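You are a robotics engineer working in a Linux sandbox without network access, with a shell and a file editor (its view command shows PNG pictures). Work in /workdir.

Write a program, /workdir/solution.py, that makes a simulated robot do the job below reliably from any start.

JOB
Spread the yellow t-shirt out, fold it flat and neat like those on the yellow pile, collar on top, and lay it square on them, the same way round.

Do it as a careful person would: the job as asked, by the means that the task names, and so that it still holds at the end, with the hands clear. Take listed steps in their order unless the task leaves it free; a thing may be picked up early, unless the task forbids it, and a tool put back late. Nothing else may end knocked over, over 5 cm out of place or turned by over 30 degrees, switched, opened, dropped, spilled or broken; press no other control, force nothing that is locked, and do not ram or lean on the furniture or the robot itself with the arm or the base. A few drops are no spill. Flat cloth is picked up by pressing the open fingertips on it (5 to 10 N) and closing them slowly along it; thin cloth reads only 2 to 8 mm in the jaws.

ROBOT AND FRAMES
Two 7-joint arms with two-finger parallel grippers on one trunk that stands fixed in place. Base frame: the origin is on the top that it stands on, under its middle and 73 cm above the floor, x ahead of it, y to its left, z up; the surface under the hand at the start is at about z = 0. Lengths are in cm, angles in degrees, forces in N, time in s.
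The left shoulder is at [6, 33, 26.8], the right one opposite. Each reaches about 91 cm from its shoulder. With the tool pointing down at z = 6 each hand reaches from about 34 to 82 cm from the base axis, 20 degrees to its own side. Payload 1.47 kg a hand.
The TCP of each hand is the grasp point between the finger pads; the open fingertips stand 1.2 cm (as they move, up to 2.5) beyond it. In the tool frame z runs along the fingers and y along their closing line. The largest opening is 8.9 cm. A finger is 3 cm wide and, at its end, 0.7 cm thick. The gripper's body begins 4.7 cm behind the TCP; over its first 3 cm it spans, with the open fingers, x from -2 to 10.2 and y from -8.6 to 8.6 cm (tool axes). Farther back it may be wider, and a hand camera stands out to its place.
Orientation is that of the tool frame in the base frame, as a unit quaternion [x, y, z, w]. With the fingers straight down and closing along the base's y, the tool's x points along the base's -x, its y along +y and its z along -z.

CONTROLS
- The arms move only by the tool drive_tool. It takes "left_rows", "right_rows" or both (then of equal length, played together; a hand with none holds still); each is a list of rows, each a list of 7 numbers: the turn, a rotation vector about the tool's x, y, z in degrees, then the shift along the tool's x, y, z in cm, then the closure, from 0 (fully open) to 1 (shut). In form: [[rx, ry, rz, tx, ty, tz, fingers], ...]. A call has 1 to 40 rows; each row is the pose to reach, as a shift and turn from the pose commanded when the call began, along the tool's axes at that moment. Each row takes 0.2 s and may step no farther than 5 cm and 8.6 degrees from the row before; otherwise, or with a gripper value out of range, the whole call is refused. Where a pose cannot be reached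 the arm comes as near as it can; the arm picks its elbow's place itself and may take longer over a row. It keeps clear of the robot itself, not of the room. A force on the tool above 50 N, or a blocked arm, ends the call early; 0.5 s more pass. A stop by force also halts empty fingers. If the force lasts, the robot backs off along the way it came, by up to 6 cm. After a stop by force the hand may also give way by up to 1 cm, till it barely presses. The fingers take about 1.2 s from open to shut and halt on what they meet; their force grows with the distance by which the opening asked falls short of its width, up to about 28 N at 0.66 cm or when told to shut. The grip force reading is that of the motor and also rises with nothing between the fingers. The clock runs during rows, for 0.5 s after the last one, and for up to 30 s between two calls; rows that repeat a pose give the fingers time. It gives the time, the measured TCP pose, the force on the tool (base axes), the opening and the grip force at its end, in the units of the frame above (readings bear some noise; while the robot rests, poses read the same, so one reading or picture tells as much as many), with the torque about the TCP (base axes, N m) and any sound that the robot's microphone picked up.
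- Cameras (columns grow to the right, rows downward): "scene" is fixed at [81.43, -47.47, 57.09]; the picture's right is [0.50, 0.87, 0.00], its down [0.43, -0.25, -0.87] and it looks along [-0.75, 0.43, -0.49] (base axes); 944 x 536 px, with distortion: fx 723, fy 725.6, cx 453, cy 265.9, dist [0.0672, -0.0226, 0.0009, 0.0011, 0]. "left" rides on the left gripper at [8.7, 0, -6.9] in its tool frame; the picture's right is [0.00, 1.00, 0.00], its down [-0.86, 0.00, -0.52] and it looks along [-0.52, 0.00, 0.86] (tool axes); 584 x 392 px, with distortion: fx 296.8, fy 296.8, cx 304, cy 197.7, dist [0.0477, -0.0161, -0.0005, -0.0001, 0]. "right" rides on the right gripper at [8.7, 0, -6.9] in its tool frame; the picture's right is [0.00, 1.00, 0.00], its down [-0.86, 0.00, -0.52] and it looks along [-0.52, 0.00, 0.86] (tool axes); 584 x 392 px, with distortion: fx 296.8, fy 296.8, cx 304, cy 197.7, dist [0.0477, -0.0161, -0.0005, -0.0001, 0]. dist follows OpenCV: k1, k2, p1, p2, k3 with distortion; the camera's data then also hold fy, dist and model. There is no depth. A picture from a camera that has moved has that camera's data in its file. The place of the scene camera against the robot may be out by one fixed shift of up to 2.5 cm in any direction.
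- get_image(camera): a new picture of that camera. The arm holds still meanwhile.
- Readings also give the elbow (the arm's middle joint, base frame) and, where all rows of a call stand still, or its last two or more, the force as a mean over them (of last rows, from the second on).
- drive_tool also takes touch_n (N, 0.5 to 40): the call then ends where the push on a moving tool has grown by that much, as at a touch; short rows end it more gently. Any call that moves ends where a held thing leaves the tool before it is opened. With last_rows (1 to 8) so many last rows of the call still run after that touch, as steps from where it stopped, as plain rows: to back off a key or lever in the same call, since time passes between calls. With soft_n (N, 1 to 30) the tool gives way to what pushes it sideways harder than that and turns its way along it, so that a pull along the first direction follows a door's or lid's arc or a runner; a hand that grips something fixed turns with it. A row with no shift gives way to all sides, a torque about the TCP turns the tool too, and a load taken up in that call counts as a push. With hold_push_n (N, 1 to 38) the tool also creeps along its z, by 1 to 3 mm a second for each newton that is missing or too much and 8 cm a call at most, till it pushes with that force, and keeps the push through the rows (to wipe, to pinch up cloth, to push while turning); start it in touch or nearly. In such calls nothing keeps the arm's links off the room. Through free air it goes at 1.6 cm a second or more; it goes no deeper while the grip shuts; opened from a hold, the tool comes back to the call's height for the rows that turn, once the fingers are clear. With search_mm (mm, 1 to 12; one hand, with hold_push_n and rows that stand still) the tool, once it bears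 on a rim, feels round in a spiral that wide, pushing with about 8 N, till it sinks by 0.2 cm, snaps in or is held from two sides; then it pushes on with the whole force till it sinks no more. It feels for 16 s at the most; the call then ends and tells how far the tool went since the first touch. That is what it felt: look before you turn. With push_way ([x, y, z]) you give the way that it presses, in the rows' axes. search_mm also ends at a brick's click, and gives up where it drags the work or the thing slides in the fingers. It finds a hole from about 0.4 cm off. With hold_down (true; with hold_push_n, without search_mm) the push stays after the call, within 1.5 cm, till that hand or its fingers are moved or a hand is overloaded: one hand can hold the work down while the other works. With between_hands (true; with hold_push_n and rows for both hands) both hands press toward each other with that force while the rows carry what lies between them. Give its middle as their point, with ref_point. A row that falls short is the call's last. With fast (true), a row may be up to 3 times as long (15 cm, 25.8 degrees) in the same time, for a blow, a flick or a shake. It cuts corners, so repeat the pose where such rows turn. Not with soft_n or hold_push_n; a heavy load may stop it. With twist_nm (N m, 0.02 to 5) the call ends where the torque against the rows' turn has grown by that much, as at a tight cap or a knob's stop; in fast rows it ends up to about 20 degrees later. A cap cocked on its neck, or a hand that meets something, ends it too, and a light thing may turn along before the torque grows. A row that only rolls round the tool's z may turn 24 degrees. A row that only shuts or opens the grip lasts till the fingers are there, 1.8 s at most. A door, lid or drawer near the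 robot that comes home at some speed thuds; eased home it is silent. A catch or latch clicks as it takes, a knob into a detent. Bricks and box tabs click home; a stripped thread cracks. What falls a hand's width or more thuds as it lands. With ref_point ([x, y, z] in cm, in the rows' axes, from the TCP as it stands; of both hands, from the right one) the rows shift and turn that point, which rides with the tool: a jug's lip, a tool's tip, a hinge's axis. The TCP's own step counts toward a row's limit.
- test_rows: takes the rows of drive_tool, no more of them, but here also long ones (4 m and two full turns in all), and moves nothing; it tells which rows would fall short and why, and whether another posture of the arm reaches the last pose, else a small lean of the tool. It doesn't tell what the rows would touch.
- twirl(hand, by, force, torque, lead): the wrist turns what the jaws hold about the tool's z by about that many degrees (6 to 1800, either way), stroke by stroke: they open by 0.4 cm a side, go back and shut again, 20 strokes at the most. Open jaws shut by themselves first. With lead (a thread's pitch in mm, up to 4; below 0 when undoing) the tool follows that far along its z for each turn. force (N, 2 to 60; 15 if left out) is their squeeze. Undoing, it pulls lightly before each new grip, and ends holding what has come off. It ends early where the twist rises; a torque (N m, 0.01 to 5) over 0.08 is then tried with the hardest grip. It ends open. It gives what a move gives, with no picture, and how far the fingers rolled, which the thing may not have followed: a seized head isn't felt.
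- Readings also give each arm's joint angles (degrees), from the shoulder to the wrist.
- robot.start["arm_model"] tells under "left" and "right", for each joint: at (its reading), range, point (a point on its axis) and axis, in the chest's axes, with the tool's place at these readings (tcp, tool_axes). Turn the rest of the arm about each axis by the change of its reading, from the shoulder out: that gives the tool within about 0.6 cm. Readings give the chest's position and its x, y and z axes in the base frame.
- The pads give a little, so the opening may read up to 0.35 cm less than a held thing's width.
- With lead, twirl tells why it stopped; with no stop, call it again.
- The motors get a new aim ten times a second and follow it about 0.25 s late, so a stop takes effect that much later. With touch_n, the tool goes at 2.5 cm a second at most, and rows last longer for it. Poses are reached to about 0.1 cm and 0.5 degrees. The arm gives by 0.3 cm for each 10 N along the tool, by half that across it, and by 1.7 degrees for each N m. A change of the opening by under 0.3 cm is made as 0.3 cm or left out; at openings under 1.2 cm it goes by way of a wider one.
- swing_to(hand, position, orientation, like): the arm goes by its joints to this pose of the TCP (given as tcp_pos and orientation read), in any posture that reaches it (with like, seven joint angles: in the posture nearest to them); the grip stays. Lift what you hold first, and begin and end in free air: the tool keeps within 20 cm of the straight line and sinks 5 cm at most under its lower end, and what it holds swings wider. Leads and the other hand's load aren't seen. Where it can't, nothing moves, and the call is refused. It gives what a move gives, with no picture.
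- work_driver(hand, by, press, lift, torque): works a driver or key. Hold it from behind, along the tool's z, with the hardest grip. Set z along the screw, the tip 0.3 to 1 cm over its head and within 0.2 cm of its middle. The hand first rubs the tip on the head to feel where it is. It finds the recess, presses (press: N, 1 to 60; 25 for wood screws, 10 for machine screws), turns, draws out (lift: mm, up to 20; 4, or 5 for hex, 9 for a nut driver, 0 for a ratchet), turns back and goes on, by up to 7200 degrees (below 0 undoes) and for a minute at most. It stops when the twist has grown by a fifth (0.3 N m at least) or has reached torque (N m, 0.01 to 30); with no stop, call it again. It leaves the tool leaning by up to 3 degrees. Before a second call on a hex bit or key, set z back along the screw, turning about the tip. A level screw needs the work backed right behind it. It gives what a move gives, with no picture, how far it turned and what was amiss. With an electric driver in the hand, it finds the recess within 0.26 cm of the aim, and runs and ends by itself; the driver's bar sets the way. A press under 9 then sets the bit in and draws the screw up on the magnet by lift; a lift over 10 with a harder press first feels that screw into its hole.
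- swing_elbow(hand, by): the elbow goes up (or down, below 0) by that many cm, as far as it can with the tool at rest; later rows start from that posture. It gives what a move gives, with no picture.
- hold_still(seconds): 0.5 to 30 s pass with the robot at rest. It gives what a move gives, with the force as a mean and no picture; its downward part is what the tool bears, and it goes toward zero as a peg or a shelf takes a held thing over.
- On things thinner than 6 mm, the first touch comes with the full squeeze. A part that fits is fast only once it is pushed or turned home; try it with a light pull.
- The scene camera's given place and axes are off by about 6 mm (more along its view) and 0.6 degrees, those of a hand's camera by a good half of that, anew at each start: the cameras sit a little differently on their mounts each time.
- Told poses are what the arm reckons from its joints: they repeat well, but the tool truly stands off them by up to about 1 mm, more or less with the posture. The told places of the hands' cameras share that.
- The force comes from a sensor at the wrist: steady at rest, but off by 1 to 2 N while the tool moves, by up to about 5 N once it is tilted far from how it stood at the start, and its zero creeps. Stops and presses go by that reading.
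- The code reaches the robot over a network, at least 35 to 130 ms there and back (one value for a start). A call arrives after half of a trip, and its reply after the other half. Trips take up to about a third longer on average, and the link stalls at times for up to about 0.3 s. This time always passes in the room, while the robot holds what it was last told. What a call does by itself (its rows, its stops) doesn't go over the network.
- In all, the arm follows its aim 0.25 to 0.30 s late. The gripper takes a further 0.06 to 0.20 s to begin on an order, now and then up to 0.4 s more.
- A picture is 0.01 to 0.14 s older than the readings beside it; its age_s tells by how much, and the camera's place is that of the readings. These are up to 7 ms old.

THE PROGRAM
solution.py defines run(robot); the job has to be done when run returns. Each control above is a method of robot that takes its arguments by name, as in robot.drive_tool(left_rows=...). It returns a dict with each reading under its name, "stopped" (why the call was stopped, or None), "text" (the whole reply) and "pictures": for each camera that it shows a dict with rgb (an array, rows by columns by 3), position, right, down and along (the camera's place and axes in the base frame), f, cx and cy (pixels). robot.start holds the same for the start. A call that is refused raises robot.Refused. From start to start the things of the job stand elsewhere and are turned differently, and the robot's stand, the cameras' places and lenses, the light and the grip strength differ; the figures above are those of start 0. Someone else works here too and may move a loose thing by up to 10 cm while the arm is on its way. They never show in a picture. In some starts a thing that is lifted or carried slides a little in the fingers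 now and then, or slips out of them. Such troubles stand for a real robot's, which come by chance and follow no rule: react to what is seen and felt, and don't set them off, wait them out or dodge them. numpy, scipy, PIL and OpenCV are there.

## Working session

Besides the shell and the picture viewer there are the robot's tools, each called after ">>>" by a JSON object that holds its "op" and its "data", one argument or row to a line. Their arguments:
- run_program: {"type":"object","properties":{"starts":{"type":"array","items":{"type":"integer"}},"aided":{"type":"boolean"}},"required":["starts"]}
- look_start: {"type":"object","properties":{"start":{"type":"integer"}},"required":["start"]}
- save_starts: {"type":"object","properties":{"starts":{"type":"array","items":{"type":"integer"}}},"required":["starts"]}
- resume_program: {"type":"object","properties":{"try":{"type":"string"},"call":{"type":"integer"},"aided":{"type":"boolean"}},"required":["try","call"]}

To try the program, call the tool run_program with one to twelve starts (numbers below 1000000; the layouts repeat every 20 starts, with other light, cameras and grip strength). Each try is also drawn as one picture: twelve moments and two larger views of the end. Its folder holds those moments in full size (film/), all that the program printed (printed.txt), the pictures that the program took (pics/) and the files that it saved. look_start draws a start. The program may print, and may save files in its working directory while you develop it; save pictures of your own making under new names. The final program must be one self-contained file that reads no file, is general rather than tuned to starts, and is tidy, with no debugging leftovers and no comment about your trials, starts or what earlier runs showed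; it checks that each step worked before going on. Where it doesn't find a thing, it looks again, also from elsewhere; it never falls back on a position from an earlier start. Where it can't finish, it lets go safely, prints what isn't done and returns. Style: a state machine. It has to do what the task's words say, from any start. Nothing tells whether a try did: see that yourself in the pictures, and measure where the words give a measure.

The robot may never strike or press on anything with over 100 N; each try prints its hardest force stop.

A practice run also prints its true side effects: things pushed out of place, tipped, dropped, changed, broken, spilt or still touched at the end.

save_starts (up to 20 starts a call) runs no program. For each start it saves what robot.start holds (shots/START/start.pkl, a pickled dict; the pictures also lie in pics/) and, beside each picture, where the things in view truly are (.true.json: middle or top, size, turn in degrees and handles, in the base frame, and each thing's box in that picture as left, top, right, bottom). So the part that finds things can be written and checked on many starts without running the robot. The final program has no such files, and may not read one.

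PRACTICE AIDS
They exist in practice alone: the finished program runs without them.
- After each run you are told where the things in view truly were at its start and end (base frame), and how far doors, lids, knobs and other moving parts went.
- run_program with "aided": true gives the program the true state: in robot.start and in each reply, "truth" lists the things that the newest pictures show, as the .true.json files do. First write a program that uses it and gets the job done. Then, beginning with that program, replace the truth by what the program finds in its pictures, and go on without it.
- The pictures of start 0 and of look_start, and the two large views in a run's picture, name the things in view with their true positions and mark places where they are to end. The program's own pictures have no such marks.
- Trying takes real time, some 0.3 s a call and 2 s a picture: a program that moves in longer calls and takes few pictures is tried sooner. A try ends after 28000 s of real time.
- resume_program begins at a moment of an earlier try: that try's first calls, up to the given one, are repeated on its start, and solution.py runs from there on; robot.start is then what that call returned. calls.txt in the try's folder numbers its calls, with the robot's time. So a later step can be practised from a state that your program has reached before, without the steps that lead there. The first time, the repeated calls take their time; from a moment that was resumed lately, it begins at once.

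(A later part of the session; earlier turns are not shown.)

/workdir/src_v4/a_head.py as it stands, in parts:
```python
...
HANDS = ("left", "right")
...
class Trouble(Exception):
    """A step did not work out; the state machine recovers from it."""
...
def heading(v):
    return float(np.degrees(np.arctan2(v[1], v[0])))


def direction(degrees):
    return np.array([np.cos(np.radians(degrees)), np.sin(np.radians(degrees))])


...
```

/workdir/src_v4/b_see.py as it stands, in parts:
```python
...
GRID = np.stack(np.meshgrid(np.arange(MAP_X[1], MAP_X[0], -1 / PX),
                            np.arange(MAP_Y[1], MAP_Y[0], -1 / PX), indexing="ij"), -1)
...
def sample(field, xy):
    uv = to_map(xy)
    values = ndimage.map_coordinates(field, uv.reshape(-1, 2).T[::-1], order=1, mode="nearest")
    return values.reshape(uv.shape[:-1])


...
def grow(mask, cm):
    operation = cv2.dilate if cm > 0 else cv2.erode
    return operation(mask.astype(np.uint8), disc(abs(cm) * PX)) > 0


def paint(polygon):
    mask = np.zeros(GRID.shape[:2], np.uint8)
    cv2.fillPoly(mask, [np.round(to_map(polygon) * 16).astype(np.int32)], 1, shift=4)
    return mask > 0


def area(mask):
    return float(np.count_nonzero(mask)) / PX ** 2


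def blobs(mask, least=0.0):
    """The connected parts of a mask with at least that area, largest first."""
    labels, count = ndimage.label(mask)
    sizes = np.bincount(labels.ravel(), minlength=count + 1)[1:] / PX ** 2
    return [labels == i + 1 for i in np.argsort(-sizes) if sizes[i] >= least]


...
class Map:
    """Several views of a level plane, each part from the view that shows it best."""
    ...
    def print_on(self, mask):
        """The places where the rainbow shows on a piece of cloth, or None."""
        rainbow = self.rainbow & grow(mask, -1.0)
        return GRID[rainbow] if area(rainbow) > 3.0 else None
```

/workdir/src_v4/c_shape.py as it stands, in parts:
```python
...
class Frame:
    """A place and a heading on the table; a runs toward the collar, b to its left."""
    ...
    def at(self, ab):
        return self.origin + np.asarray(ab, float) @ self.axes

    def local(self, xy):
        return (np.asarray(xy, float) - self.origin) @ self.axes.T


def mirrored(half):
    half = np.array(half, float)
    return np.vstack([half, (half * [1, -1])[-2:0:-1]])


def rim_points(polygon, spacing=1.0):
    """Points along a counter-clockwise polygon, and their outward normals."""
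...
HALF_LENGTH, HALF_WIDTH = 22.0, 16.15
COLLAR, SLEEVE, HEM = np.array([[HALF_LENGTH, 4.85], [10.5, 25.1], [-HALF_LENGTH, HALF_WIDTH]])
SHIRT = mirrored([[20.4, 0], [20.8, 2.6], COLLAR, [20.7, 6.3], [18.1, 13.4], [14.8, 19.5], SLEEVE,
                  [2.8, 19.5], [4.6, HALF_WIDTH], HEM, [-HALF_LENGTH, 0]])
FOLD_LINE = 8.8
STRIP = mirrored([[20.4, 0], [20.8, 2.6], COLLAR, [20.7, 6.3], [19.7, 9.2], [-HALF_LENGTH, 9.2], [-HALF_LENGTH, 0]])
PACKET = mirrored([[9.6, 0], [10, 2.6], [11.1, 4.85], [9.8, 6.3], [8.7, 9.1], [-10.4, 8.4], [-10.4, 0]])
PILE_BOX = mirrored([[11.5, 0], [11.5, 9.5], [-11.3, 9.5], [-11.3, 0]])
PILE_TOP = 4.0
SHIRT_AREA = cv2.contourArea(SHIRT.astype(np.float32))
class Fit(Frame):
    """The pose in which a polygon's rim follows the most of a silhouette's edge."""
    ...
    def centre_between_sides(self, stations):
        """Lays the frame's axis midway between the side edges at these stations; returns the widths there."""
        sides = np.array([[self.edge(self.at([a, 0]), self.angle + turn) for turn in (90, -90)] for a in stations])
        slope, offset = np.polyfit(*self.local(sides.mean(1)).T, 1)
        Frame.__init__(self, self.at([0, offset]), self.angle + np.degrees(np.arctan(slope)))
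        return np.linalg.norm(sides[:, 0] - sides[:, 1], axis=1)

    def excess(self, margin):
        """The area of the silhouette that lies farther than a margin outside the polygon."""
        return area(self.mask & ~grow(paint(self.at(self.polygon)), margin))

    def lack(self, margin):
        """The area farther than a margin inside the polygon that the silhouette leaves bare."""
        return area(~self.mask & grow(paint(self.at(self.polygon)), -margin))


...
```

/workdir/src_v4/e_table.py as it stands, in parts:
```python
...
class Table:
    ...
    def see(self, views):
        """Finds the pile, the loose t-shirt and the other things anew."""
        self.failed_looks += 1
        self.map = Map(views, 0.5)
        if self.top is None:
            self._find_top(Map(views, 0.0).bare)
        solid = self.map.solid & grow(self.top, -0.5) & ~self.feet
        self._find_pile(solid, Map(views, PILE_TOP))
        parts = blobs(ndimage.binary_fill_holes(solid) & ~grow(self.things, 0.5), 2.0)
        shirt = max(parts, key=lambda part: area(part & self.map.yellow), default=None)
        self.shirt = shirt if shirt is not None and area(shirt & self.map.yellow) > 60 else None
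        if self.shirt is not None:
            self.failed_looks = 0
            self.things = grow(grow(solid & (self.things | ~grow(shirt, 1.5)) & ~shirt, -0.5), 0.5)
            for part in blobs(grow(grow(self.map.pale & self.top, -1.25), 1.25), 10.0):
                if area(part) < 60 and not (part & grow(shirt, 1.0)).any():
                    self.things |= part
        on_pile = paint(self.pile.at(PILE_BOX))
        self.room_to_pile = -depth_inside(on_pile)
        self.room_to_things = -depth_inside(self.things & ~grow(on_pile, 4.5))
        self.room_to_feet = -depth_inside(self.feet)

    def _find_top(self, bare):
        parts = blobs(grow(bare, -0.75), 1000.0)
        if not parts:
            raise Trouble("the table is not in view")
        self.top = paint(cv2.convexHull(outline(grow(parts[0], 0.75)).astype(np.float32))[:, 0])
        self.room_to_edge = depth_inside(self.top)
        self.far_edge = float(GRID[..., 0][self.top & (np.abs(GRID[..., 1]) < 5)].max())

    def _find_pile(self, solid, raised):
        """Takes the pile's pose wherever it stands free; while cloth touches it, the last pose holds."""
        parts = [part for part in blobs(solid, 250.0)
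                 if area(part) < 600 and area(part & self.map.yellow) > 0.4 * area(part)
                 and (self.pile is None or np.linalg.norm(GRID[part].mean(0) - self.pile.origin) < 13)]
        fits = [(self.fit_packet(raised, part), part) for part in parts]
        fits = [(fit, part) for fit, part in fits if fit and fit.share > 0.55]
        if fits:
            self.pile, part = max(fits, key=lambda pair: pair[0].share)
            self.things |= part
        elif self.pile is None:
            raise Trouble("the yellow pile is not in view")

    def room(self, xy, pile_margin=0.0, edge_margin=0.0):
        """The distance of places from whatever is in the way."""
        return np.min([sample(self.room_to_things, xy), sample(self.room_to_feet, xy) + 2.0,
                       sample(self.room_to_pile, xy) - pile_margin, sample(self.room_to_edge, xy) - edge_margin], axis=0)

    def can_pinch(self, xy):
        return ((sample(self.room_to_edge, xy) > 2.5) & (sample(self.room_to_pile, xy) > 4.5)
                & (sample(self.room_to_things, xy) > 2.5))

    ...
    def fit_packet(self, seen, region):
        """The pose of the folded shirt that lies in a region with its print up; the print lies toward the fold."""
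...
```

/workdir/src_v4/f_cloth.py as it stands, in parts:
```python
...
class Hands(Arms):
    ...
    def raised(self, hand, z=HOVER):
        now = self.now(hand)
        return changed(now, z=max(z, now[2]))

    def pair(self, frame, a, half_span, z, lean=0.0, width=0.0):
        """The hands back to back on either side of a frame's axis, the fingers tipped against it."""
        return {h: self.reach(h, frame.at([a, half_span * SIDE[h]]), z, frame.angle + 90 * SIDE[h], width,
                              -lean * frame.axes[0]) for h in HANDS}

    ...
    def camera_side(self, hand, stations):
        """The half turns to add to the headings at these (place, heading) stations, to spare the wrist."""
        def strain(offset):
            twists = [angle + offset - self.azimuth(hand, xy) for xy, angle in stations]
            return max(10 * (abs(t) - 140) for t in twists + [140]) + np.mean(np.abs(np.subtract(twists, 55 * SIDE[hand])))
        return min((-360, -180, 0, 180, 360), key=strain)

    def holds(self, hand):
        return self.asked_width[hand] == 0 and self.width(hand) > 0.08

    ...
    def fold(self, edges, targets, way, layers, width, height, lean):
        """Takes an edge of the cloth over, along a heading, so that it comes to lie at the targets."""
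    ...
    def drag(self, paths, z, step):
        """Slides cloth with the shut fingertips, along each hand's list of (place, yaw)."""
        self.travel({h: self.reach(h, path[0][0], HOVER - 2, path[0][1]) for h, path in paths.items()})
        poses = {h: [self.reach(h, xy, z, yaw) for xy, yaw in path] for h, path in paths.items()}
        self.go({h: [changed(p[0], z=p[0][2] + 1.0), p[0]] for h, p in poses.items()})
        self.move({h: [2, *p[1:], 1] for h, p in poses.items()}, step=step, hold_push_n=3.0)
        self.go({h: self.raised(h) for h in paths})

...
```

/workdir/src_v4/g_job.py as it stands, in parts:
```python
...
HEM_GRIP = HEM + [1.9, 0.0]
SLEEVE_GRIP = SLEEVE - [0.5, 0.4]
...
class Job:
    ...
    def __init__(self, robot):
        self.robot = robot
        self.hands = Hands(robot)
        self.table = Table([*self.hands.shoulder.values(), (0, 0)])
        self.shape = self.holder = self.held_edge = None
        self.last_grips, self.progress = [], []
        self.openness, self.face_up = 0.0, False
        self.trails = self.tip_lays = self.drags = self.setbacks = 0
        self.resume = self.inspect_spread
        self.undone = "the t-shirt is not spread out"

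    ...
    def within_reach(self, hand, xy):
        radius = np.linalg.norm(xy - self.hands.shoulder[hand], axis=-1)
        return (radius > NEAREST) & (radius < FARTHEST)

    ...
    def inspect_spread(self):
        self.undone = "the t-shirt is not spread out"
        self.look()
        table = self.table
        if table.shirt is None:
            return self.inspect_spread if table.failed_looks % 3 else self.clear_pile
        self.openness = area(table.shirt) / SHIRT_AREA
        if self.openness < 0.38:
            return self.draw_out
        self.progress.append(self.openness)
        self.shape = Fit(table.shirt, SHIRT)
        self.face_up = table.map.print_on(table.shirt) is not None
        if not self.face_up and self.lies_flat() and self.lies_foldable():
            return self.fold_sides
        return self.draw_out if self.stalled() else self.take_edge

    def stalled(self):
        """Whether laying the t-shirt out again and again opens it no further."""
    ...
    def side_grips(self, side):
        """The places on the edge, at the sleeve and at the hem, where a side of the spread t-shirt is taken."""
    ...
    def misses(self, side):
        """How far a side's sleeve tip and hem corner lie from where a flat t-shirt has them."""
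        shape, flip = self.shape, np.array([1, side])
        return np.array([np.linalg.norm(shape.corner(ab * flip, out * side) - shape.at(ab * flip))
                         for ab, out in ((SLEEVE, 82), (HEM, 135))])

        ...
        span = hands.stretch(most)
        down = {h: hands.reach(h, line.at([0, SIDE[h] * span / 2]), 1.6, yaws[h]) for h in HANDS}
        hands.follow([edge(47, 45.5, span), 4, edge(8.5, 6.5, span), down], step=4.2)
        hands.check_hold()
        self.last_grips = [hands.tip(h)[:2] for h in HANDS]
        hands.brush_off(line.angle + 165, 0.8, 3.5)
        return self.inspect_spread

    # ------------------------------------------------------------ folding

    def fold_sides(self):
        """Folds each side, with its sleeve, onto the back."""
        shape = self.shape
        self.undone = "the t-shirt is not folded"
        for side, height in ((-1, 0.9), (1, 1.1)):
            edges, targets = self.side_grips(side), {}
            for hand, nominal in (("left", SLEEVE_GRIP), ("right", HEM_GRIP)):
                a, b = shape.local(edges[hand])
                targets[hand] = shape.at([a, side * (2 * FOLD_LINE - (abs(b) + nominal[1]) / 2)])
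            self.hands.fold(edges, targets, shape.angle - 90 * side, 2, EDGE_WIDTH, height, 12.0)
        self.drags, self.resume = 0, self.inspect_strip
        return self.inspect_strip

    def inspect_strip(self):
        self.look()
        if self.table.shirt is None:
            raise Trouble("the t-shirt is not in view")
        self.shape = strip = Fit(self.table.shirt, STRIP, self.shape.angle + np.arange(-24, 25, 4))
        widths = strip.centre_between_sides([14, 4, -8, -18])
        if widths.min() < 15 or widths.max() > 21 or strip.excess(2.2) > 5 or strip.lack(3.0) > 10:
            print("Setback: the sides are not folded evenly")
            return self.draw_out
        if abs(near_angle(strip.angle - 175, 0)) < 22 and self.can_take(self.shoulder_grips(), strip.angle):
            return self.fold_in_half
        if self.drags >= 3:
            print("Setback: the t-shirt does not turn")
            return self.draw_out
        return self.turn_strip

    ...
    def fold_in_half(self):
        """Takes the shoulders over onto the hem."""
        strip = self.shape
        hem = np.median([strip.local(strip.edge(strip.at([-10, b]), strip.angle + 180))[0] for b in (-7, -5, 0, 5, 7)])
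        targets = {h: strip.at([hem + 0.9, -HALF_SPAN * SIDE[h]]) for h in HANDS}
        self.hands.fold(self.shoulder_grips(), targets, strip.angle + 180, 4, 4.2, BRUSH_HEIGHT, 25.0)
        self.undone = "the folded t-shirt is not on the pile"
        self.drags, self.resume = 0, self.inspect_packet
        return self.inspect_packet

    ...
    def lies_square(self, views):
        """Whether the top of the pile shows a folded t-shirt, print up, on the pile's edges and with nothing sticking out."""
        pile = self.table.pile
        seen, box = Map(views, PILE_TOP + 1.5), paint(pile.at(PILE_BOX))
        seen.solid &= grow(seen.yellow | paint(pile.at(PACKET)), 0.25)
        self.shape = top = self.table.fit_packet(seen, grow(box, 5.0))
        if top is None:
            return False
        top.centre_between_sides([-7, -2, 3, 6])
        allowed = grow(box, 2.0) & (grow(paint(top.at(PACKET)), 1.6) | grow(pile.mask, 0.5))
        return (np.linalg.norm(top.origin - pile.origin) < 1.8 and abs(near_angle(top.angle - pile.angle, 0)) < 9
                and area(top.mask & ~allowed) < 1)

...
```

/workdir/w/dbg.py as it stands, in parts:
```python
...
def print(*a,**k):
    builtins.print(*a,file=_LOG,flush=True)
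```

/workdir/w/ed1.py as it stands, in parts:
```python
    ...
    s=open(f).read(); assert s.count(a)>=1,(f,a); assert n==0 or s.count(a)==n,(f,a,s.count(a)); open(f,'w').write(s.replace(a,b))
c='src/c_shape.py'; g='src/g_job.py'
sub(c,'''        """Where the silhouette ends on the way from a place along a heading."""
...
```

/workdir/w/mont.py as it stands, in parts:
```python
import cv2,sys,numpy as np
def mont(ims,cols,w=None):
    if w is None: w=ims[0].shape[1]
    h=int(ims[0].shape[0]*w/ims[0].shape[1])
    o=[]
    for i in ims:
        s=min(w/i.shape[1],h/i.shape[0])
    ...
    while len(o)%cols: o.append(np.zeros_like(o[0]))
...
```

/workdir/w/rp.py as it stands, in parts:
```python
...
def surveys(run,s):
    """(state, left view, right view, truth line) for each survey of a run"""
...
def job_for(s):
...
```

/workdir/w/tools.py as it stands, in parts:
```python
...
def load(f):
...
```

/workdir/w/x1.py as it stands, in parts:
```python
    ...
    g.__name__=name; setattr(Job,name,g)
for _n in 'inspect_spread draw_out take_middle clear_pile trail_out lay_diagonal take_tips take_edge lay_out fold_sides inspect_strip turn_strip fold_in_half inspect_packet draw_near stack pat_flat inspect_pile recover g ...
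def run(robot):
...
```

View /workdir/w/m.png

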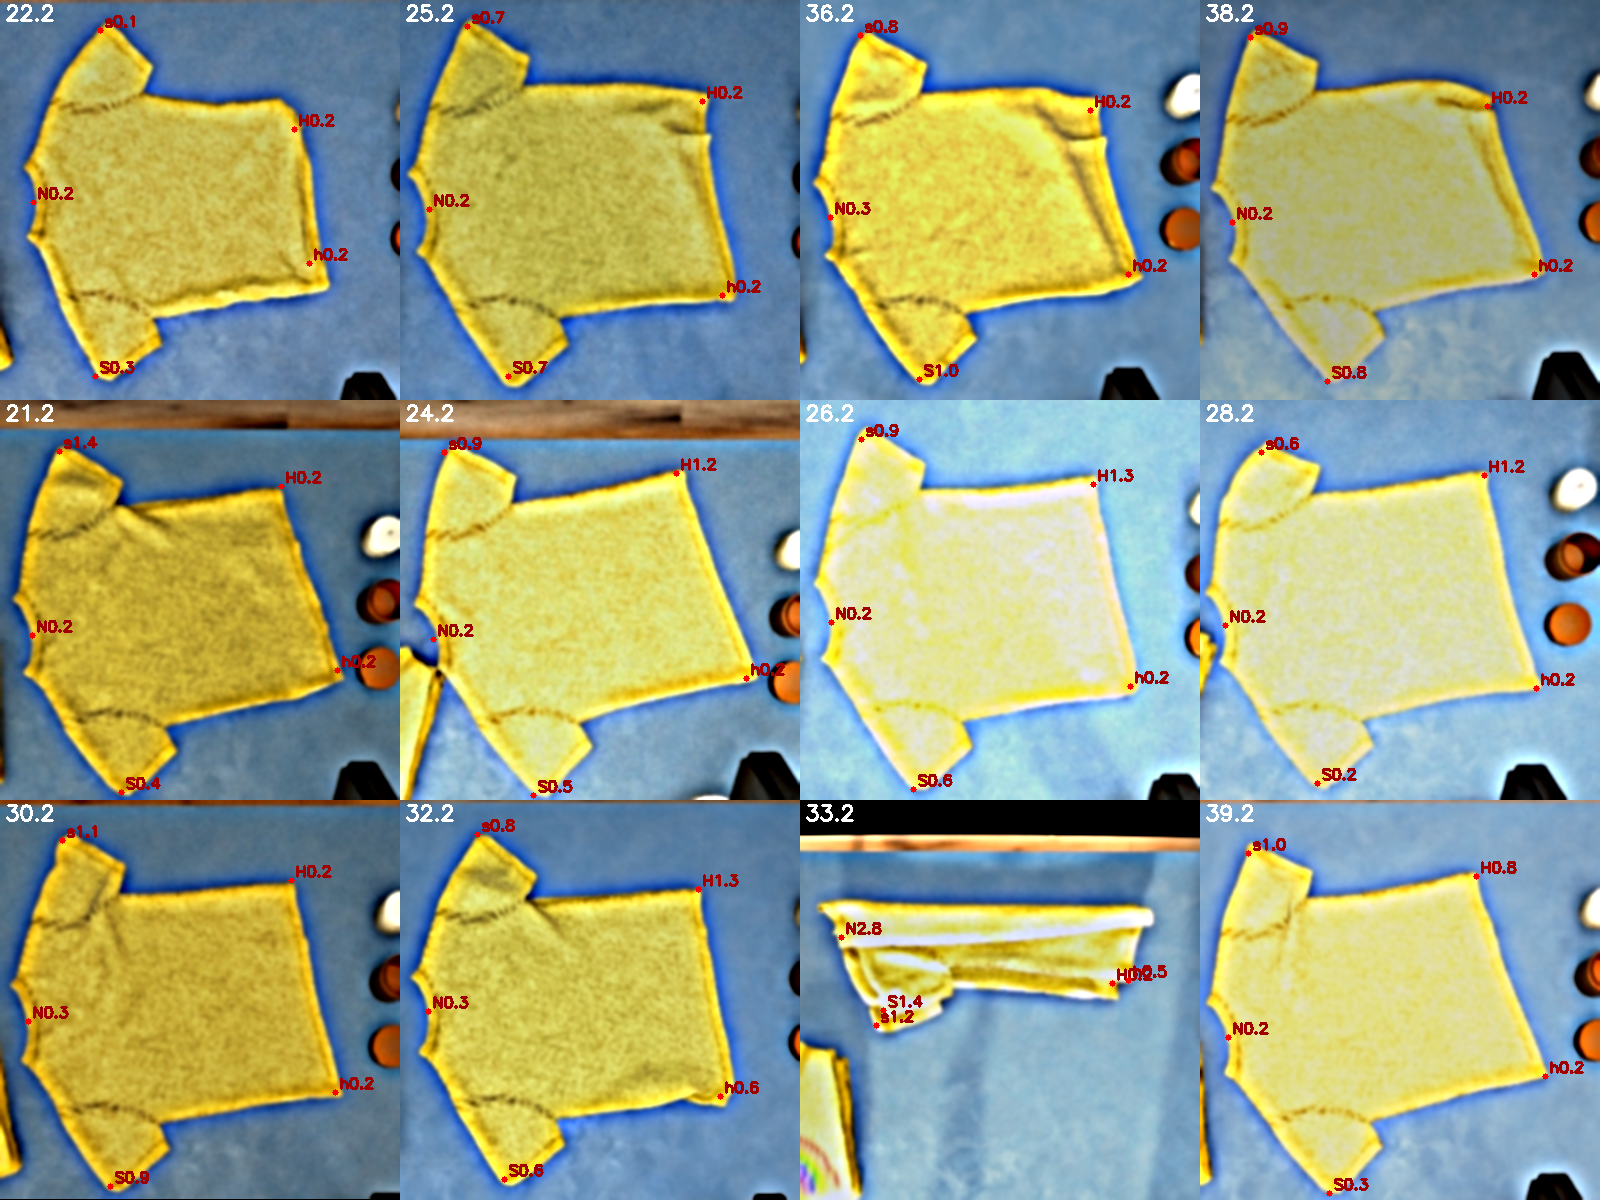

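```bash
cd /workdir; cat > w/ed2.py <<'EOF'
def sub(f,a,b,n=1):
    s=open(f).read(); assert s.count(a)>=1,(f,a); assert n==0 or s.count(a)==n,(f,a,s.count(a)); open(f,'w').write(s.replace(a,b))
c='src/c_shape.py'; g='src/g_job.py'; e='src/e_table.py'
sub(c,'''COLLAR, SLEEVE, HEM = np.array([[HALF_LENGTH, 4.85], [10.5, 25.1], [-HALF_LENGTH, HALF_WIDTH]])
SHIRT = mirrored([[20.4, 0], [20.8, 2.6], COLLAR,''','''NECK, COLLAR, SLEEVE, HEM = np.array([[20.4, 0], [HALF_LENGTH, 4.85], [10.5, 25.1], [-HALF_LENGTH, HALF_WIDTH]])
SHIRT = mirrored([NECK, [20.8, 2.6], COLLAR,''')
sub(c,'''FOLD_LINE = 8.8
STRIP = mirrored([[20.4, 0], [20.8, 2.6], COLLAR, [20.7, 6.3], [19.7, 9.2], [-HALF_LENGTH, 9.2], [-HALF_LENGTH, 0]])
''','''STRIP = mirrored([NECK, [20.8, 2.6], COLLAR, [20.7, 6.3], [19.7, 9.0], [-HALF_LENGTH, 8.7], [-HALF_LENGTH, 0]])
''')
sub(c,'''PILE_BOX =''','''PACKET_BOX = mirrored([[10.4, 0], [10.4, 9.0], [-10.4, 9.0], [-10.4, 0]])
PILE_BOX =''')
sub(c,'''    def excess(self, margin):''','''    def neck_offset(self):
        """How far to the left of the frame's axis the middle of the collar lies."""
        points = rim_points(self.polygon, 0.7)[0]
        collar = points[points[:, 0] > NECK[0] - 0.6] - NECK

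        def misfit(q):
            return sample(self.depth, Frame(self.at(NECK + q[:2]), self.angle + q[2]).at(collar))
        fits = [optimize.least_squares(misfit, [0, b, 0], x_scale=[1, 1, 5]) for b in (-2, 0, 2)]
        return float(min(fits, key=lambda fit: fit.cost).x[1])

    def excess(self, margin):''')
sub(g,'''        self.trails = self.tip_lays = self.drags = self.setbacks = 0''','''        self.trails = self.tip_lays = self.strokes = self.drags = self.setbacks = 0''')
sub(g,'''        self.progress.append(self.openness)
        self.shape = Fit(table.shirt, SHIRT)
        self.face_up = table.map.print_on(table.shirt) is not None
''','''        self.shape = Fit(table.shirt, SHIRT)
        self.face_up = table.map.print_on(table.shirt) is not None
        if self.openness > 0.86 and self.strokes < 2 and self.hem_stroke():
            return self.smooth_hem
        self.strokes = 0
        self.progress.append(self.openness)
''')
sub(g,'''    # ------------------------------------------------------------ folding

    def fold_sides(self):
        """Folds each side, with its sleeve, onto the back."""
        shape = self.shape
''','''    def hem_stroke(self):
        """The hand and the way that draw a hem corner out to its place; None if no corner lies short of it."""
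        shape = self.shape
        side = max((1, -1), key=lambda s: self.misses(s)[1])
        out = direction(shape.angle + 135 * side)
        corner, goal = shape.corner(HEM * [1, side], 135 * side), shape.at(HEM * [1, side])
        way = np.array([corner - 3.0 * out, goal - 2.0 * out])
        if np.linalg.norm(goal - corner) < 2.2 or (goal - corner) @ out < 1.0 or not self.table.can_pinch(way).all():
            return None
        return next(((hand, way) for hand in HANDS[::-1] if self.within_reach(hand, way).all()), None)

    def smooth_hem(self):
        """Strokes a pleat or a skew out of the hem."""
        hands = self.hands
        hand, way = self.hem_stroke()
        self.strokes += 1
        yaw = heading(way[1] - way[0]) + 90
        yaw += hands.camera_side(hand, [(way[0], yaw)])
        hands.drag({hand: [(xy, yaw) for xy in way]}, 0.3, 1.0)
        return self.inspect_spread

    # ------------------------------------------------------------ folding

    def fold_axis(self):
        """The frame that runs from the middle of the hem to the collar, allowing for the first flap's pull."""
        hem = np.mean([self.side_grips(side)["right"] for side in (1, -1)], axis=0)
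        neck = self.shape.at(NECK + [0, np.clip(self.shape.neck_offset(), -2.0, 2.5) - 0.5])
        return Frame((hem + neck) / 2, heading(neck - hem))

    def fold_sides(self):
        """Folds each side, with its sleeve, onto the back."""
        axis = self.fold_axis()
''')
sub(g,'''            for hand, nominal in (("left", SLEEVE_GRIP), ("right", HEM_GRIP)):
                a, b = shape.local(edges[hand])
                targets[hand] = shape.at([a, side * (2 * FOLD_LINE - (abs(b) + nominal[1]) / 2)])
            self.hands.fold(edges, targets, shape.angle - 90 * side,''','''            for hand, nominal, crease in (("left", SLEEVE_GRIP, 8.6), ("right", HEM_GRIP, 8.3)):
                a, b = axis.local(edges[hand])
                targets[hand] = axis.at([a, side * (2 * crease - (abs(b) + nominal[1]) / 2)])
            self.hands.fold(edges, targets, self.shape.angle - 90 * side,''')
sub(g,'''        if widths.min() < 15 or widths.max() > 21 or strip.excess(2.2) > 5 or strip.lack(3.0) > 10:
''','''        if (widths.min() < 14.5 or widths.max() > 21 or strip.excess(2.4) > 5 or strip.lack(3.0) > 10
                or abs(strip.neck_offset()) > 2.5):
''')
sub(g,'strip.at([hem + 0.9,','strip.at([hem + 1.5,')
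sub(g,'grow(paint(top.at(PACKET)), 1.6)','grow(paint(top.at(PACKET_BOX)), 1.6)')
EOF
python3 w/ed2.py; sed -i 's/take_edge lay_out fold_sides/take_edge lay_out smooth_hem fold_sides/' w/x1.py; cat w/rp.py; cat w/co.py; cat w/ids.txt | head -c 600
```

```text
from tools import *
import re,types
def surveys(run,s):
    """(state, left view, right view, truth line) for each survey of a run"""
    d=f'/workdir/runs/{run}_start{s}'; fs={h:sorted(glob.glob(d+f'/pics/*_{h}.png'))[1:] for h in HANDS}; k={h:-1 for h in HANDS}; last={}; state=''; w={}
    for l in open(d+'/log.txt'):
        if l.startswith('>>'): state=l.split()[1]
        ws=re.findall(r' w([0-9.]+) q',l)
        if ws: w=dict(zip(HANDS,map(float,ws)))
        m=re.search(r' pic (left|right)',l)
        if m:
            h=m[1]; k[h]+=1; f=fs[h][k[h]]; p=load(f); last[h]=(p,f)
            if h=='right' and p['position'][2]>56 and 'left' in last: yield state,[View(last[x][0],w[x]) for x in HANDS],os.path.basename(f)[:3],l
def job_for(s):
    st=pickle.load(open(f'/workdir/shots/{int(s)%20}/start.pkl','rb')); return Job(types.SimpleNamespace(start=st))
import sys,re,numpy as np
np.set_printoptions(precision=1,suppress=True,linewidth=200)
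# true neck in the fitted frames, stage by stage
for s in sys.argv[2:]:
    st='';N=None;out=[];last=None
    for l in open(f'/workdir/runs/{sys.argv[1]}_start{s}/log.txt'):
        if l.startswith('>>'):
            st=l.split()[1]
            if st=='fold_sides' and last: out.append(last)
        m=re.search(r'neck (\[.*?\])',l)
        if m: N=np.array(eval(m[1]))[:2]
        m=re.search(r'fit \[ *(\S+) +(\S+?) *\] (-?\d+)',l)
        if m and N is not None:
            a=np.radians(float(m[3])); d=N-[float(m[1]),float(m[2])]; v=f"{st[8:]} {d@[np.cos(a),np.sin(a)]:.1f},{d@[-np.sin(a),np.cos(a)]:+.1f}"
            if st=='inspect_spread':
                k=re.search(r'miss (\[\[.*?\]\])',l); last=v+' '+(k[1].replace(' ','') if k else '')
            else: out.append(v)
    print(s,*out,sep=' | ')
{(39.1, -41.77, 33.23): 0, (45.36, -45.32, 26.22): 1, (35.4, -29.8, 35.07): 2, (38.69, -36.79, 28.83): 3, (41.0, -38.89, 30.83): 4, (36.58, -46.31, 33.17): 5, (44.4, -47.2, 30.95): 6, (36.94, -52.67, 31.05): 7, (43.93, -46.12, 33.44): 8, (36.43, -39.49, 33.49): 9, (43.99, -37.29, 31.62): 10, (44.05, -46.51, 26.03): 11, (48.22, -42.7, 31.82): 12, (39.07, -41.94, 36.48): 13, (34.01, -19.28, 34.04): 14, (37.14, -27.64, 34.96): 15, (37.69, -33.62, 32.5): 16, (35.23, -35.28, 33.58): 17, (38.78, -50.99, 33.04): 18, (39.54, -50.4, 33.23): 19}
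```

```bash
cd /workdir; cat > w/ed3.py <<'EOF'
exec(open('w/ed2.py').read().split("sub(c,")[0])
sub(e,'''        fits = [(self.fit_packet(raised, part), part) for part in parts]
''','''        if not parts and self.pile is None:
            parts = [solid & grow(printed, 12.0) for printed in blobs(grow(raised.rainbow & solid, 1.5), 30.0)]
        fits = [(self.fit_packet(raised, part), part) for part in parts]
''')
sub(e,'''            self.things |= part
        elif''','''            self.things |= part & grow(paint(self.pile.at(PILE_BOX)), 2.5)
        elif''')
EOF
python3 w/ed3.py; cat w/tools.py | head -30; cat > w/v13.py <<'EOF'
from rp import *
np.set_printoptions(precision=1,suppress=True,linewidth=200)
from multiprocessing import Pool
def one(s):
    J=job_for(s); out=[]; T=J.table
    for i,(st,V,n,l) in enumerate(surveys('026',s)):
        if st=='inspect_pile' or i>9: continue
        T.see(V)
        if T.shirt is None: continue
        m=re.search(r'neck (\[.*?\])',l); N=np.array(eval(m[1]))[:2] if m else np.zeros(2)
        if st=='inspect_spread':
            J.openness=area(T.shirt)/SHIRT_AREA
            if J.openness<.86: continue
            J.shape=Fit(T.shirt,SHIRT); h=J.hem_stroke(); ax=J.fold_axis()
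            o=f'{s}.{i} {J.openness:.2f} miss {J.misses(1)} {J.misses(-1)} stroke {h and (h[0],h[1][0],h[1][1]-h[1][0])} neck {ax.local(N)} turn {ax.angle-J.shape.angle:.1f}'
            if (T.shirt&grow(paint(T.pile.at(PILE_BOX)),2.5)).any():
                K=job_for(s).table
                try: K.see(V); o+=f' TOUCH pile err {K.pile.origin-T.pile.origin} {K.pile.angle-T.pile.angle:.0f} area {area(K.shirt)/SHIRT_AREA:.2f}'
                except Trouble as t: o+=f' TOUCH {t}'
            out.append(o)
        if st=='inspect_strip':
            S=Fit(T.shirt,STRIP); S.centre_between_sides([14,4,-8,-18]); out.append(f'{s}.{i} strip neck {S.neck_offset():.1f} true {S.local(N)} excess {S.excess(2.4)}')
    return out
with Pool(6) as p:
    for o in p.map(one,[21,22,24,25,26,28,30,32,33,36,38,39]): print(*o,sep='\n')
EOF
cd w; time python3 v13.py
```

```text
import json,glob,sys,pickle,os
import numpy as np, cv2
sys.path.insert(0,'/workdir/w')
from mont import mont
np.set_printoptions(precision=1,suppress=True,linewidth=200)
for f in sorted(glob.glob('/workdir/src/[a-y]_*.py')): exec(compile(open(f).read(),f,'exec'))
def load(f):
    d=json.load(open(f[:-4]+'.json')); d['rgb']=cv2.imread(f)[...,::-1].copy(); return d
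def ortho(c,x0=5,x1=75,y0=-50,y1=45,z=0.3,s=10,grid=True):
    X,Y=np.meshgrid(x1-np.arange(int((x1-x0)*s))/s,y1-np.arange(int((y1-y0)*s))/s,indexing='ij')
    uv=c.project(np.stack([X,Y,X*0+z],-1)).astype(np.float32)
    im=cv2.remap(c.rgb[...,::-1],uv[...,0],uv[...,1],cv2.INTER_CUBIC)
    if grid:
        for x in range(-20,100,10):
            for y in range(-80,80,10):
                p=(int((y1-y)*s),int((x1-x)*s)); cv2.drawMarker(im,p,(0,0,0),cv2.MARKER_CROSS,6)
            cv2.putText(im,str(x),(2,int((x1-x)*s)+4),0,.4,(0,0,255),1)
        for y in range(-80,80,10): cv2.putText(im,str(y),(int((y1-y)*s)-10,12),0,.4,(0,0,255),1)
    return im
def edge(im,m,col):
    c,_=cv2.findContours(m.astype(np.uint8),cv2.RETR_LIST,cv2.CHAIN_APPROX_NONE); cv2.drawContours(im,c,-1,col,1)
def classes(M):
    c=np.zeros(GRID.shape[:2]+(3,),np.uint8); c[M.seen]=90
    for m,col in ((M.bare,(120,60,0)),(M.yellow,(0,200,200)),(M.rainbow,(0,0,255))): c[m]=col
    return c
21.2 0.94 miss [0.4 1.7] [0.2 4.6] stroke ('right', array([ 55.5, -23.1]), array([ 4.2, -3.7])) neck [18.4  0.7] turn -1.9
21.3 0.98 miss [0.2 2.1] [1.6 2. ] stroke None neck [19.1  0.4] turn 0.1
21.4 0.97 miss [0.8 1. ] [3.4 1.4] stroke None neck [18.9  0.6] turn -1.8 TOUCH pile err [0. 0.] 0 area 0.97
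21.5 strip neck -0.6 true [19.7 -0.7] excess 0.0
21.6 strip neck -0.8 true [20.1 -0.8] excess 0.0
22.2 0.89 miss [0.5 3. ] [1.4 7. ] stroke ('right', array([ 54.3, -25. ]), array([ 5.3, -6. ])) neck [18.2  0.7] turn -2.8
22.3 0.95 miss [0.6 3.3] [2.8 2. ] stroke ('right', array([ 34.6, -32.1]), array([-3.7, -2.1])) neck [18.7  0.1] turn 1.9
22.4 0.94 miss [1.4 2.5] [1.2 4.3] stroke ('right', array([ 57.6, -22.2]), array([ 1.4, -4.9])) neck [18.4  0.6] turn 0.3
22.5 0.99 miss [1.6 0.7] [1.3 0.8] stroke None neck [19.6  0.5] turn 0.3
22.6 0.98 miss [0.3 1.4] [0.9 1.8] stroke None neck [19.4  0.5] turn -1.4
22.7 strip neck -1.0 true [20.2 -1.3] excess 0.0
22.8 strip neck -0.8 true [19.9 -1.6] excess 0.0
24.2 0.97 miss [0.2 0.2] [1.2 3.4] stroke ('right', array([ 55.2, -28. ]), array([ 3. , -3.1])) neck [19.6  1.9] turn -4.3 TOUCH the yellow pile is not in view
24.3 0.98 miss [0.4 1.2] [1.9 1.3] stroke None neck [20.   0.6] turn -0.9 TOUCH pile err [0. 0.] 0 area 0.98
24.4 0.94 miss [2.3 1.4] [3.8 1.6] stroke None neck [19.7  0.5] turn -0.9 TOUCH pile err [0. 0.] 0 area 0.94
24.5 strip neck 0.6 true [20.7  1. ] excess 0.0
24.6 strip neck 2.0 true [-21.6   0.9] excess 0.0
25.2 0.97 miss [0.5 0.7] [1.8 3.6] stroke ('right', array([ 56.1, -27.1]), array([ 4.2, -2. ])) neck [19.   0.4] turn -4.4
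25.3 0.91 miss [0.2 1.4] [4.3 5.1] stroke ('right', array([ 56.4, -25.6]), array([ 3.6, -4.9])) neck [18.7  0.3] turn -1.7
26.2 0.96 miss [0.3 0.8] [1.2 2.7] stroke ('right', array([ 58.6, -26.5]), array([ 2.6, -2.6])) neck [18.7  1.3] turn -3.0
26.3 0.98 miss [0.6 0.8] [0.5 2.6] stroke ('right', array([ 58.9, -28.9]), array([ 3.1, -1.9])) neck [18.8  1.1] turn -1.5
26.4 0.96 miss [0.5 1. ] [3.4 0.6] stroke None neck [19.3  1. ] turn -2.3
26.5 strip neck 0.2 true [20.1  0.4] excess 0.0
26.6 strip neck -0.2 true [20.3  0. ] excess 0.0
28.2 0.96 miss [0.8 0.3] [1.1 3. ] stroke ('right', array([ 57. , -30.5]), array([ 2.6, -3. ])) neck [19.1  0.7] turn -2.4 TOUCH pile err [0. 0.] 0 area 0.96
28.3 0.97 miss [0.2 2.3] [0.7 2.4] stroke ('right', array([ 56.2, -34.5]), array([ 0.5, -3.1])) neck [19.1  0.4] turn 1.7
28.4 0.91 miss [0.6 1. ] [1.8 2.3] stroke ('right', array([ 58.3, -32.2]), array([ 1.3, -2.9])) neck [16.9  0.3] turn 0.5
28.5 0.92 miss [0.7 1.9] [5.7 3.4] stroke ('right', array([ 57.1, -31.4]), array([ 1.5, -4. ])) neck [18.5  0.6] turn -0.5 TOUCH pile err [0. 0.] 0 area 0.92
28.6 0.91 miss [5.4 2.9] [1.  1.6] stroke ('right', array([ 30.8, -38.7]), array([-3.3, -1.7])) neck [18.8  0.6] turn 2.4 TOUCH pile err [0. 0.] 0 area 0.91
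28.7 0.91 miss [0.9 3.4] [1.9 4.8] stroke ('right', array([ 54.5, -32.3]), array([ 1.4, -5.4])) neck [18.6  0.5] turn 1.2
28.8 0.93 miss [0.8 4.9] [2.4 2.8] stroke None neck [19.3  0.6] turn 2.5
28.9 0.95 miss [0.5 2.1] [0.1 3.2] stroke ('right', array([ 54.8, -31.5]), array([ 2.8, -3.1])) neck [18.6  0.6] turn -1.0 TOUCH pile err [0. 0.] 0 area 0.95
30.2 1.00 miss [1.  0.5] [2.9 2.3] stroke ('right', array([ 58.3, -23.6]), array([ 3.1, -1.1])) neck [18.5  0.6] turn -5.2
30.3 0.94 miss [0.9 0.9] [0.8 4.6] stroke ('right', array([ 57.5, -26.5]), array([ 3.3, -4.5])) neck [18.2  1.1] turn -2.7
30.4 1.02 miss [0.3 0.4] [0.7 0.5] stroke None neck [19.5  1.3] turn -3.1
30.5 strip neck -0.9 true [19.6 -0.1] excess 0.0
30.6 strip neck -0.4 true [19.8 -0.1] excess 0.0
32.2 0.92 miss [0.9 2.2] [1. 4.] stroke ('right', array([ 56.4, -26.4]), array([ 3.5, -3.6])) neck [19.   0.5] turn -3.4
32.3 0.93 miss [0.3 3.2] [1.4 2.8] stroke ('right', array([ 32. , -30.2]), array([-3.5, -2.1])) neck [19.6  0.3] turn 1.7
32.4 0.86 miss [2.2 1.6] [3.5 3. ] stroke ('right', array([ 56.8, -22.8]), array([ 1.6, -3.5])) neck [16.2  0.1] turn -2.8
32.5 0.96 miss [2.3 1.9] [1.4 1.1] stroke None neck [19.7  0.2] turn -0.7
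32.6 0.94 miss [1.4 1.5] [4.8 1.9] stroke None neck [18.8  0.1] turn -1.7
32.7 strip neck 0.1 true [20.8 -0.8] excess 0.0
32.8 strip neck -0.4 true [19.8 -0.8] excess 0.0
33.3 0.97 miss [0.4 0.8] [0.2 5. ] stroke ('right', array([ 58.2, -30.6]), array([5.8, 0.3])) neck [19.2  0. ] turn -3.2
33.4 0.96 miss [0.9 2.1] [3.4 2.3] stroke ('right', array([ 60.8, -28.3]), array([ 1.3, -2.8])) neck [19.5  0.2] turn 0.5
33.5 0.95 miss [2.4 1.3] [1.7 3.1] stroke ('right', array([ 58.6, -26.8]), array([ 2.8, -2.9])) neck [18.9  0.8] turn -1.2 TOUCH pile err [0. 0.] 0 area 0.95
33.6 0.97 miss [0.8 1.3] [4.  1.4] stroke None neck [19.5  0.3] turn -0.6
33.7 strip neck 0.6 true [20.4 -0. ] excess 0.0
33.8 strip neck -1.1 true [-21.4   0.5] excess 0.0
36.2 0.92 miss [0.4 1.2] [0.5 6.1] stroke ('right', array([ 53.8, -30.3]), array([ 6.8, -2.1])) neck [19.1 -0. ] turn -4.5
36.3 0.89 miss [0.5 3.2] [4.6 6.7] stroke ('right', array([ 54.4, -28.2]), array([ 4.3, -6.3])) neck [18.2  0.3] turn -0.9
36.5 0.90 miss [0.4 3. ] [3.3 6.3] stroke ('right', array([ 55.5, -25.9]), array([ 5.7, -4.6])) neck [18.3  0.6] turn -3.8
36.6 0.88 miss [3.1 8.3] [0.6 8. ] stroke None neck [17.3 -0.3] turn 6.5
36.7 0.91 miss [0.5 2.9] [3.7 6.3] stroke ('right', array([ 54.5, -27.6]), array([ 5.7, -4.6])) neck [18.4  0.2] turn -3.2
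38.2 0.92 miss [0.7 1.4] [1.1 7. ] stroke ('right', array([ 54.2, -25.9]), array([ 7.3, -3.1])) neck [18.7  0.6] turn -5.5
38.3 0.94 miss [0.6 0.9] [0.5 5.7] stroke ('right', array([ 54.7, -28.1]), array([ 6.4, -1.8])) neck [19.1  0.7] turn -4.2
38.4 0.92 miss [0.4 2.3] [3.  4.6] stroke ('right', array([ 56.3, -27.3]), array([ 4.3, -3.6])) neck [18.7  0.6] turn -1.6
38.6 0.90 miss [2.2 3.7] [1.3 5.7] stroke None neck [19.   0.1] turn -4.6
39.2 0.95 miss [0.2 0.3] [0.5 3.8] stroke ('right', array([ 59.2, -25.2]), array([ 3.8, -3. ])) neck [19.1  0.9] turn -2.7
39.3 0.97 miss [0.3 1.3] [1.3 3.3] stroke ('right', array([ 57.8, -31.5]), array([4. , 0.2])) neck [19.6  0.5] turn -2.0
39.4 0.98 miss [0.4 0.6] [1.2 1.2] stroke None neck [19.4  0.6] turn -0.9
39.5 strip neck 0.3 true [20.1  0.6] excess 0.0
39.6 strip neck 0.2 true [20.5  0.4] excess 0.0
real	3m5.925s
user	5m14.424s
sys	0m48.179s
```

```bash
cd /workdir/w; cat > v14.py <<'EOF'
from rp import *
for i,(st,V,n,l) in enumerate(surveys('026',24)):
    if i==2: break
K=job_for(24).table; M=Map(V,.5); K._find_top(Map(V,0.).bare); solid=M.solid&grow(K.top,-.5)&~K.feet; raised=Map(V,PILE_TOP)
print([area(p) for p in blobs(solid,100)])
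for pr in blobs(grow(raised.rainbow&solid,1.5),10):
    part=solid&grow(pr,12.); f=K.fit_packet(raised,part); print(area(pr),GRID[pr].mean(0),area(part),f and (f.origin,f.angle,f.share))
EOF
python3 v14.py
```

```text
[1875.8125, 371.25, 263.875]
453.4375 [ 46.3 -56.1] 709.375 (array([ 23.5, -56.3]), 2.813796077469732, 0.2631578947368421)
107.5625 [17.3 18.1] 424.375 (array([23.1, 15.6]), -9.84551479740253, 0.75)
52.4375 [ 28.2 -43.5] 247.375 None
29.6875 [ 26.1 -62.4] 279.375 (array([ 20.8, -56.3]), 176.91003413568637, 0.42105263157894735)
```

```bash
cd /workdir; python3 - <<'EOF'
s=open('src/e_table.py').read()
a=s.index('    def _find_pile'); b=s.index('    def room(self')
s=s[:a]+'''    def _find_pile(self, solid, raised):
        """Takes the pile's pose wherever it stands free; while cloth touches it, the last pose holds.

        If it has never been seen free, it is sought round its print.
        """
        free = [part for part in blobs(solid, 250.0) if area(part) < 600
                and (self.pile is None or np.linalg.norm(GRID[part].mean(0) - self.pile.origin) < 13)]
        if not self._take_pile(free, raised) and self.pile is None:
            printed = blobs(grow(raised.rainbow & solid, 1.5), 30.0)
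            if not self._take_pile([solid & grow(part, 12.0) for part in printed], raised):
                raise Trouble("the yellow pile is not in view")

    def _take_pile(self, parts, raised):
        fits = [(self.fit_packet(raised, part), part) for part in parts if area(part & self.map.yellow) > 0.4 * area(part)]
        fits = [(fit, part) for fit, part in fits if fit and fit.share > 0.55]
        if fits:
            self.pile, part = max(fits, key=lambda pair: pair[0].share)
            self.things |= part & grow(paint(self.pile.at(PILE_BOX)), 2.5)
        return bool(fits)

'''+s[b:]
open('src/e_table.py','w').write(s)
EOF
cd w; cat > v14.py <<'EOF'
from rp import *
J=job_for(24).table
for i,(st,V,n,l) in enumerate(surveys('026',24)):
    J.see(V)
    if i==2: break
K=job_for(24).table; K.see(V); print(K.pile.origin,J.pile.origin,K.pile.angle,J.pile.angle,area(K.shirt),area(J.shirt))
EOF
python3 v14.py; python3 - <<'EOF'
import json
print([ (s,json.load(open(f'/workdir/runs/026_start{s}/pics/000_left.json'))['f']) for s in (22,25,36,38)])
EOF
cat mock2.py | head -40
```

```text
[23.1 15.6] [23.1 15.6] -9.84551479740253 -10.627782763221916 1448.75 1450.3125
[(22, 296.8), (25, 296.8), (36, 296.8), (38, 296.8)]
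import sys,json,os,numpy as np,cv2
sys.path.insert(0,'/workdir/w')
from mock import Mock,Refused,Cam,Rot
from scipy.spatial import Delaunay
G={}; exec(compile(open('/workdir/solution.py').read(),'solution.py','exec'),G)
SH=G['SHIRT']; PK=G['PACKET']
class Cloth:
    def __init__(s):
        rim=np.vstack([np.linspace(a,b,max(1,int(round(np.linalg.norm(b-a)/2.4))),endpoint=False) for a,b in zip(SH,np.roll(SH,-1,0))])
        P=SH.astype(np.float32); ins=lambda p:cv2.pointPolygonTest(P,(float(p[0]),float(p[1])),True)
        g=[(a,b+1.2*(i%2)) for i,a in enumerate(np.arange(-22,22,2.1)) for b in np.arange(-26.4,26,2.4)]
        s.uv=np.vstack([rim,[p for p in g if ins(p)>1.2]])
        s.tri=np.array([t for t in Delaunay(s.uv).simplices if ins(s.uv[t].mean(0))>0.1])
        E={};
        for t in s.tri:
            for i in range(3): E.setdefault(tuple(sorted((t[i],t[(i+1)%3]))),[]).append(t[(i+2)%3])
        def col(L):
            B=[]
            for e in L:
                for b,u in B:
                    if e[0] not in u and e[1] not in u: b.append(e); u.update(e); break
                else: B.append(([e],set(e)))
            return [(np.array(b)[:,0],np.array(b)[:,1],np.linalg.norm(s.uv[np.array(b)[:,0]]-s.uv[np.array(b)[:,1]],axis=1)) for b,u in B]
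        s.B=col(list(E)); s.bend=np.array([v for v in E.values() if len(v)==2]); s.bl=np.linalg.norm(s.uv[s.bend[:,0]]-s.uv[s.bend[:,1]],axis=1)
        s.x=np.c_[s.uv,0*s.uv[:,0]]; s.v=0*s.x; s.grip={}; s.land=np.zeros(len(s.x)); s.t=0; s.floor=lambda p:0*p[:,0]
    def step(s,P0,P1,n=40):
        if not s.grip and np.abs(s.v).max()<.5: return
        dt=.2/n
        for k in range(n):
            s.t+=dt; old=s.x.copy(); s.v[:,2]-=981*dt; s.v*=.975; x=s.x+s.v*dt; w=np.ones(len(x))
            for h,(idx,off) in s.grip.items(): x[idx]=P0[h]+(P1[h]-P0[h])*(k+1)/n+off; w[idx]=1e-6
            for it in range(2):
              for i,j,l in s.B:
                d=x[j]-x[i]; L=np.sqrt((d*d).sum(1))+1e-9; c=d*((L-l)/L/(w[i]+w[j])*(w[i]+w[j]>.5)*np.where(L>l,1,.3))[:,None]; x[i]+=c*w[i,None]; x[j]-=c*w[j,None]
            d=x[s.bend[:,1]]-x[s.bend[:,0]]; L=np.linalg.norm(d,axis=1)+1e-9; c=d*((L-s.bl)/L*.03)[:,None]
            dx=np.zeros_like(x); np.add.at(dx,s.bend[:,0],c); np.add.at(dx,s.bend[:,1],-c); x+=dx*w[:,None]
            for h,(idx,off) in s.grip.items():
                d=x-x[idx[0]]; L=np.linalg.norm(d,axis=1)+1e-9; m=np.linalg.norm(s.uv-s.uv[idx[0]],axis=1)*1.03+1; x-=d*(np.maximum(L-m,0)/L*w)[:,None]
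            f=s.floor(x); pen=f-x[:,2]; hit=(pen>0)&(w>.5); x[hit,2]=f[hit]
            t=(x-old)[:,:2]; tl=np.linalg.norm(t,axis=1)+1e-9; x[:,:2]-=t*(np.minimum(1,.8*np.minimum(pen,.06)/tl)*hit)[:,None]
```

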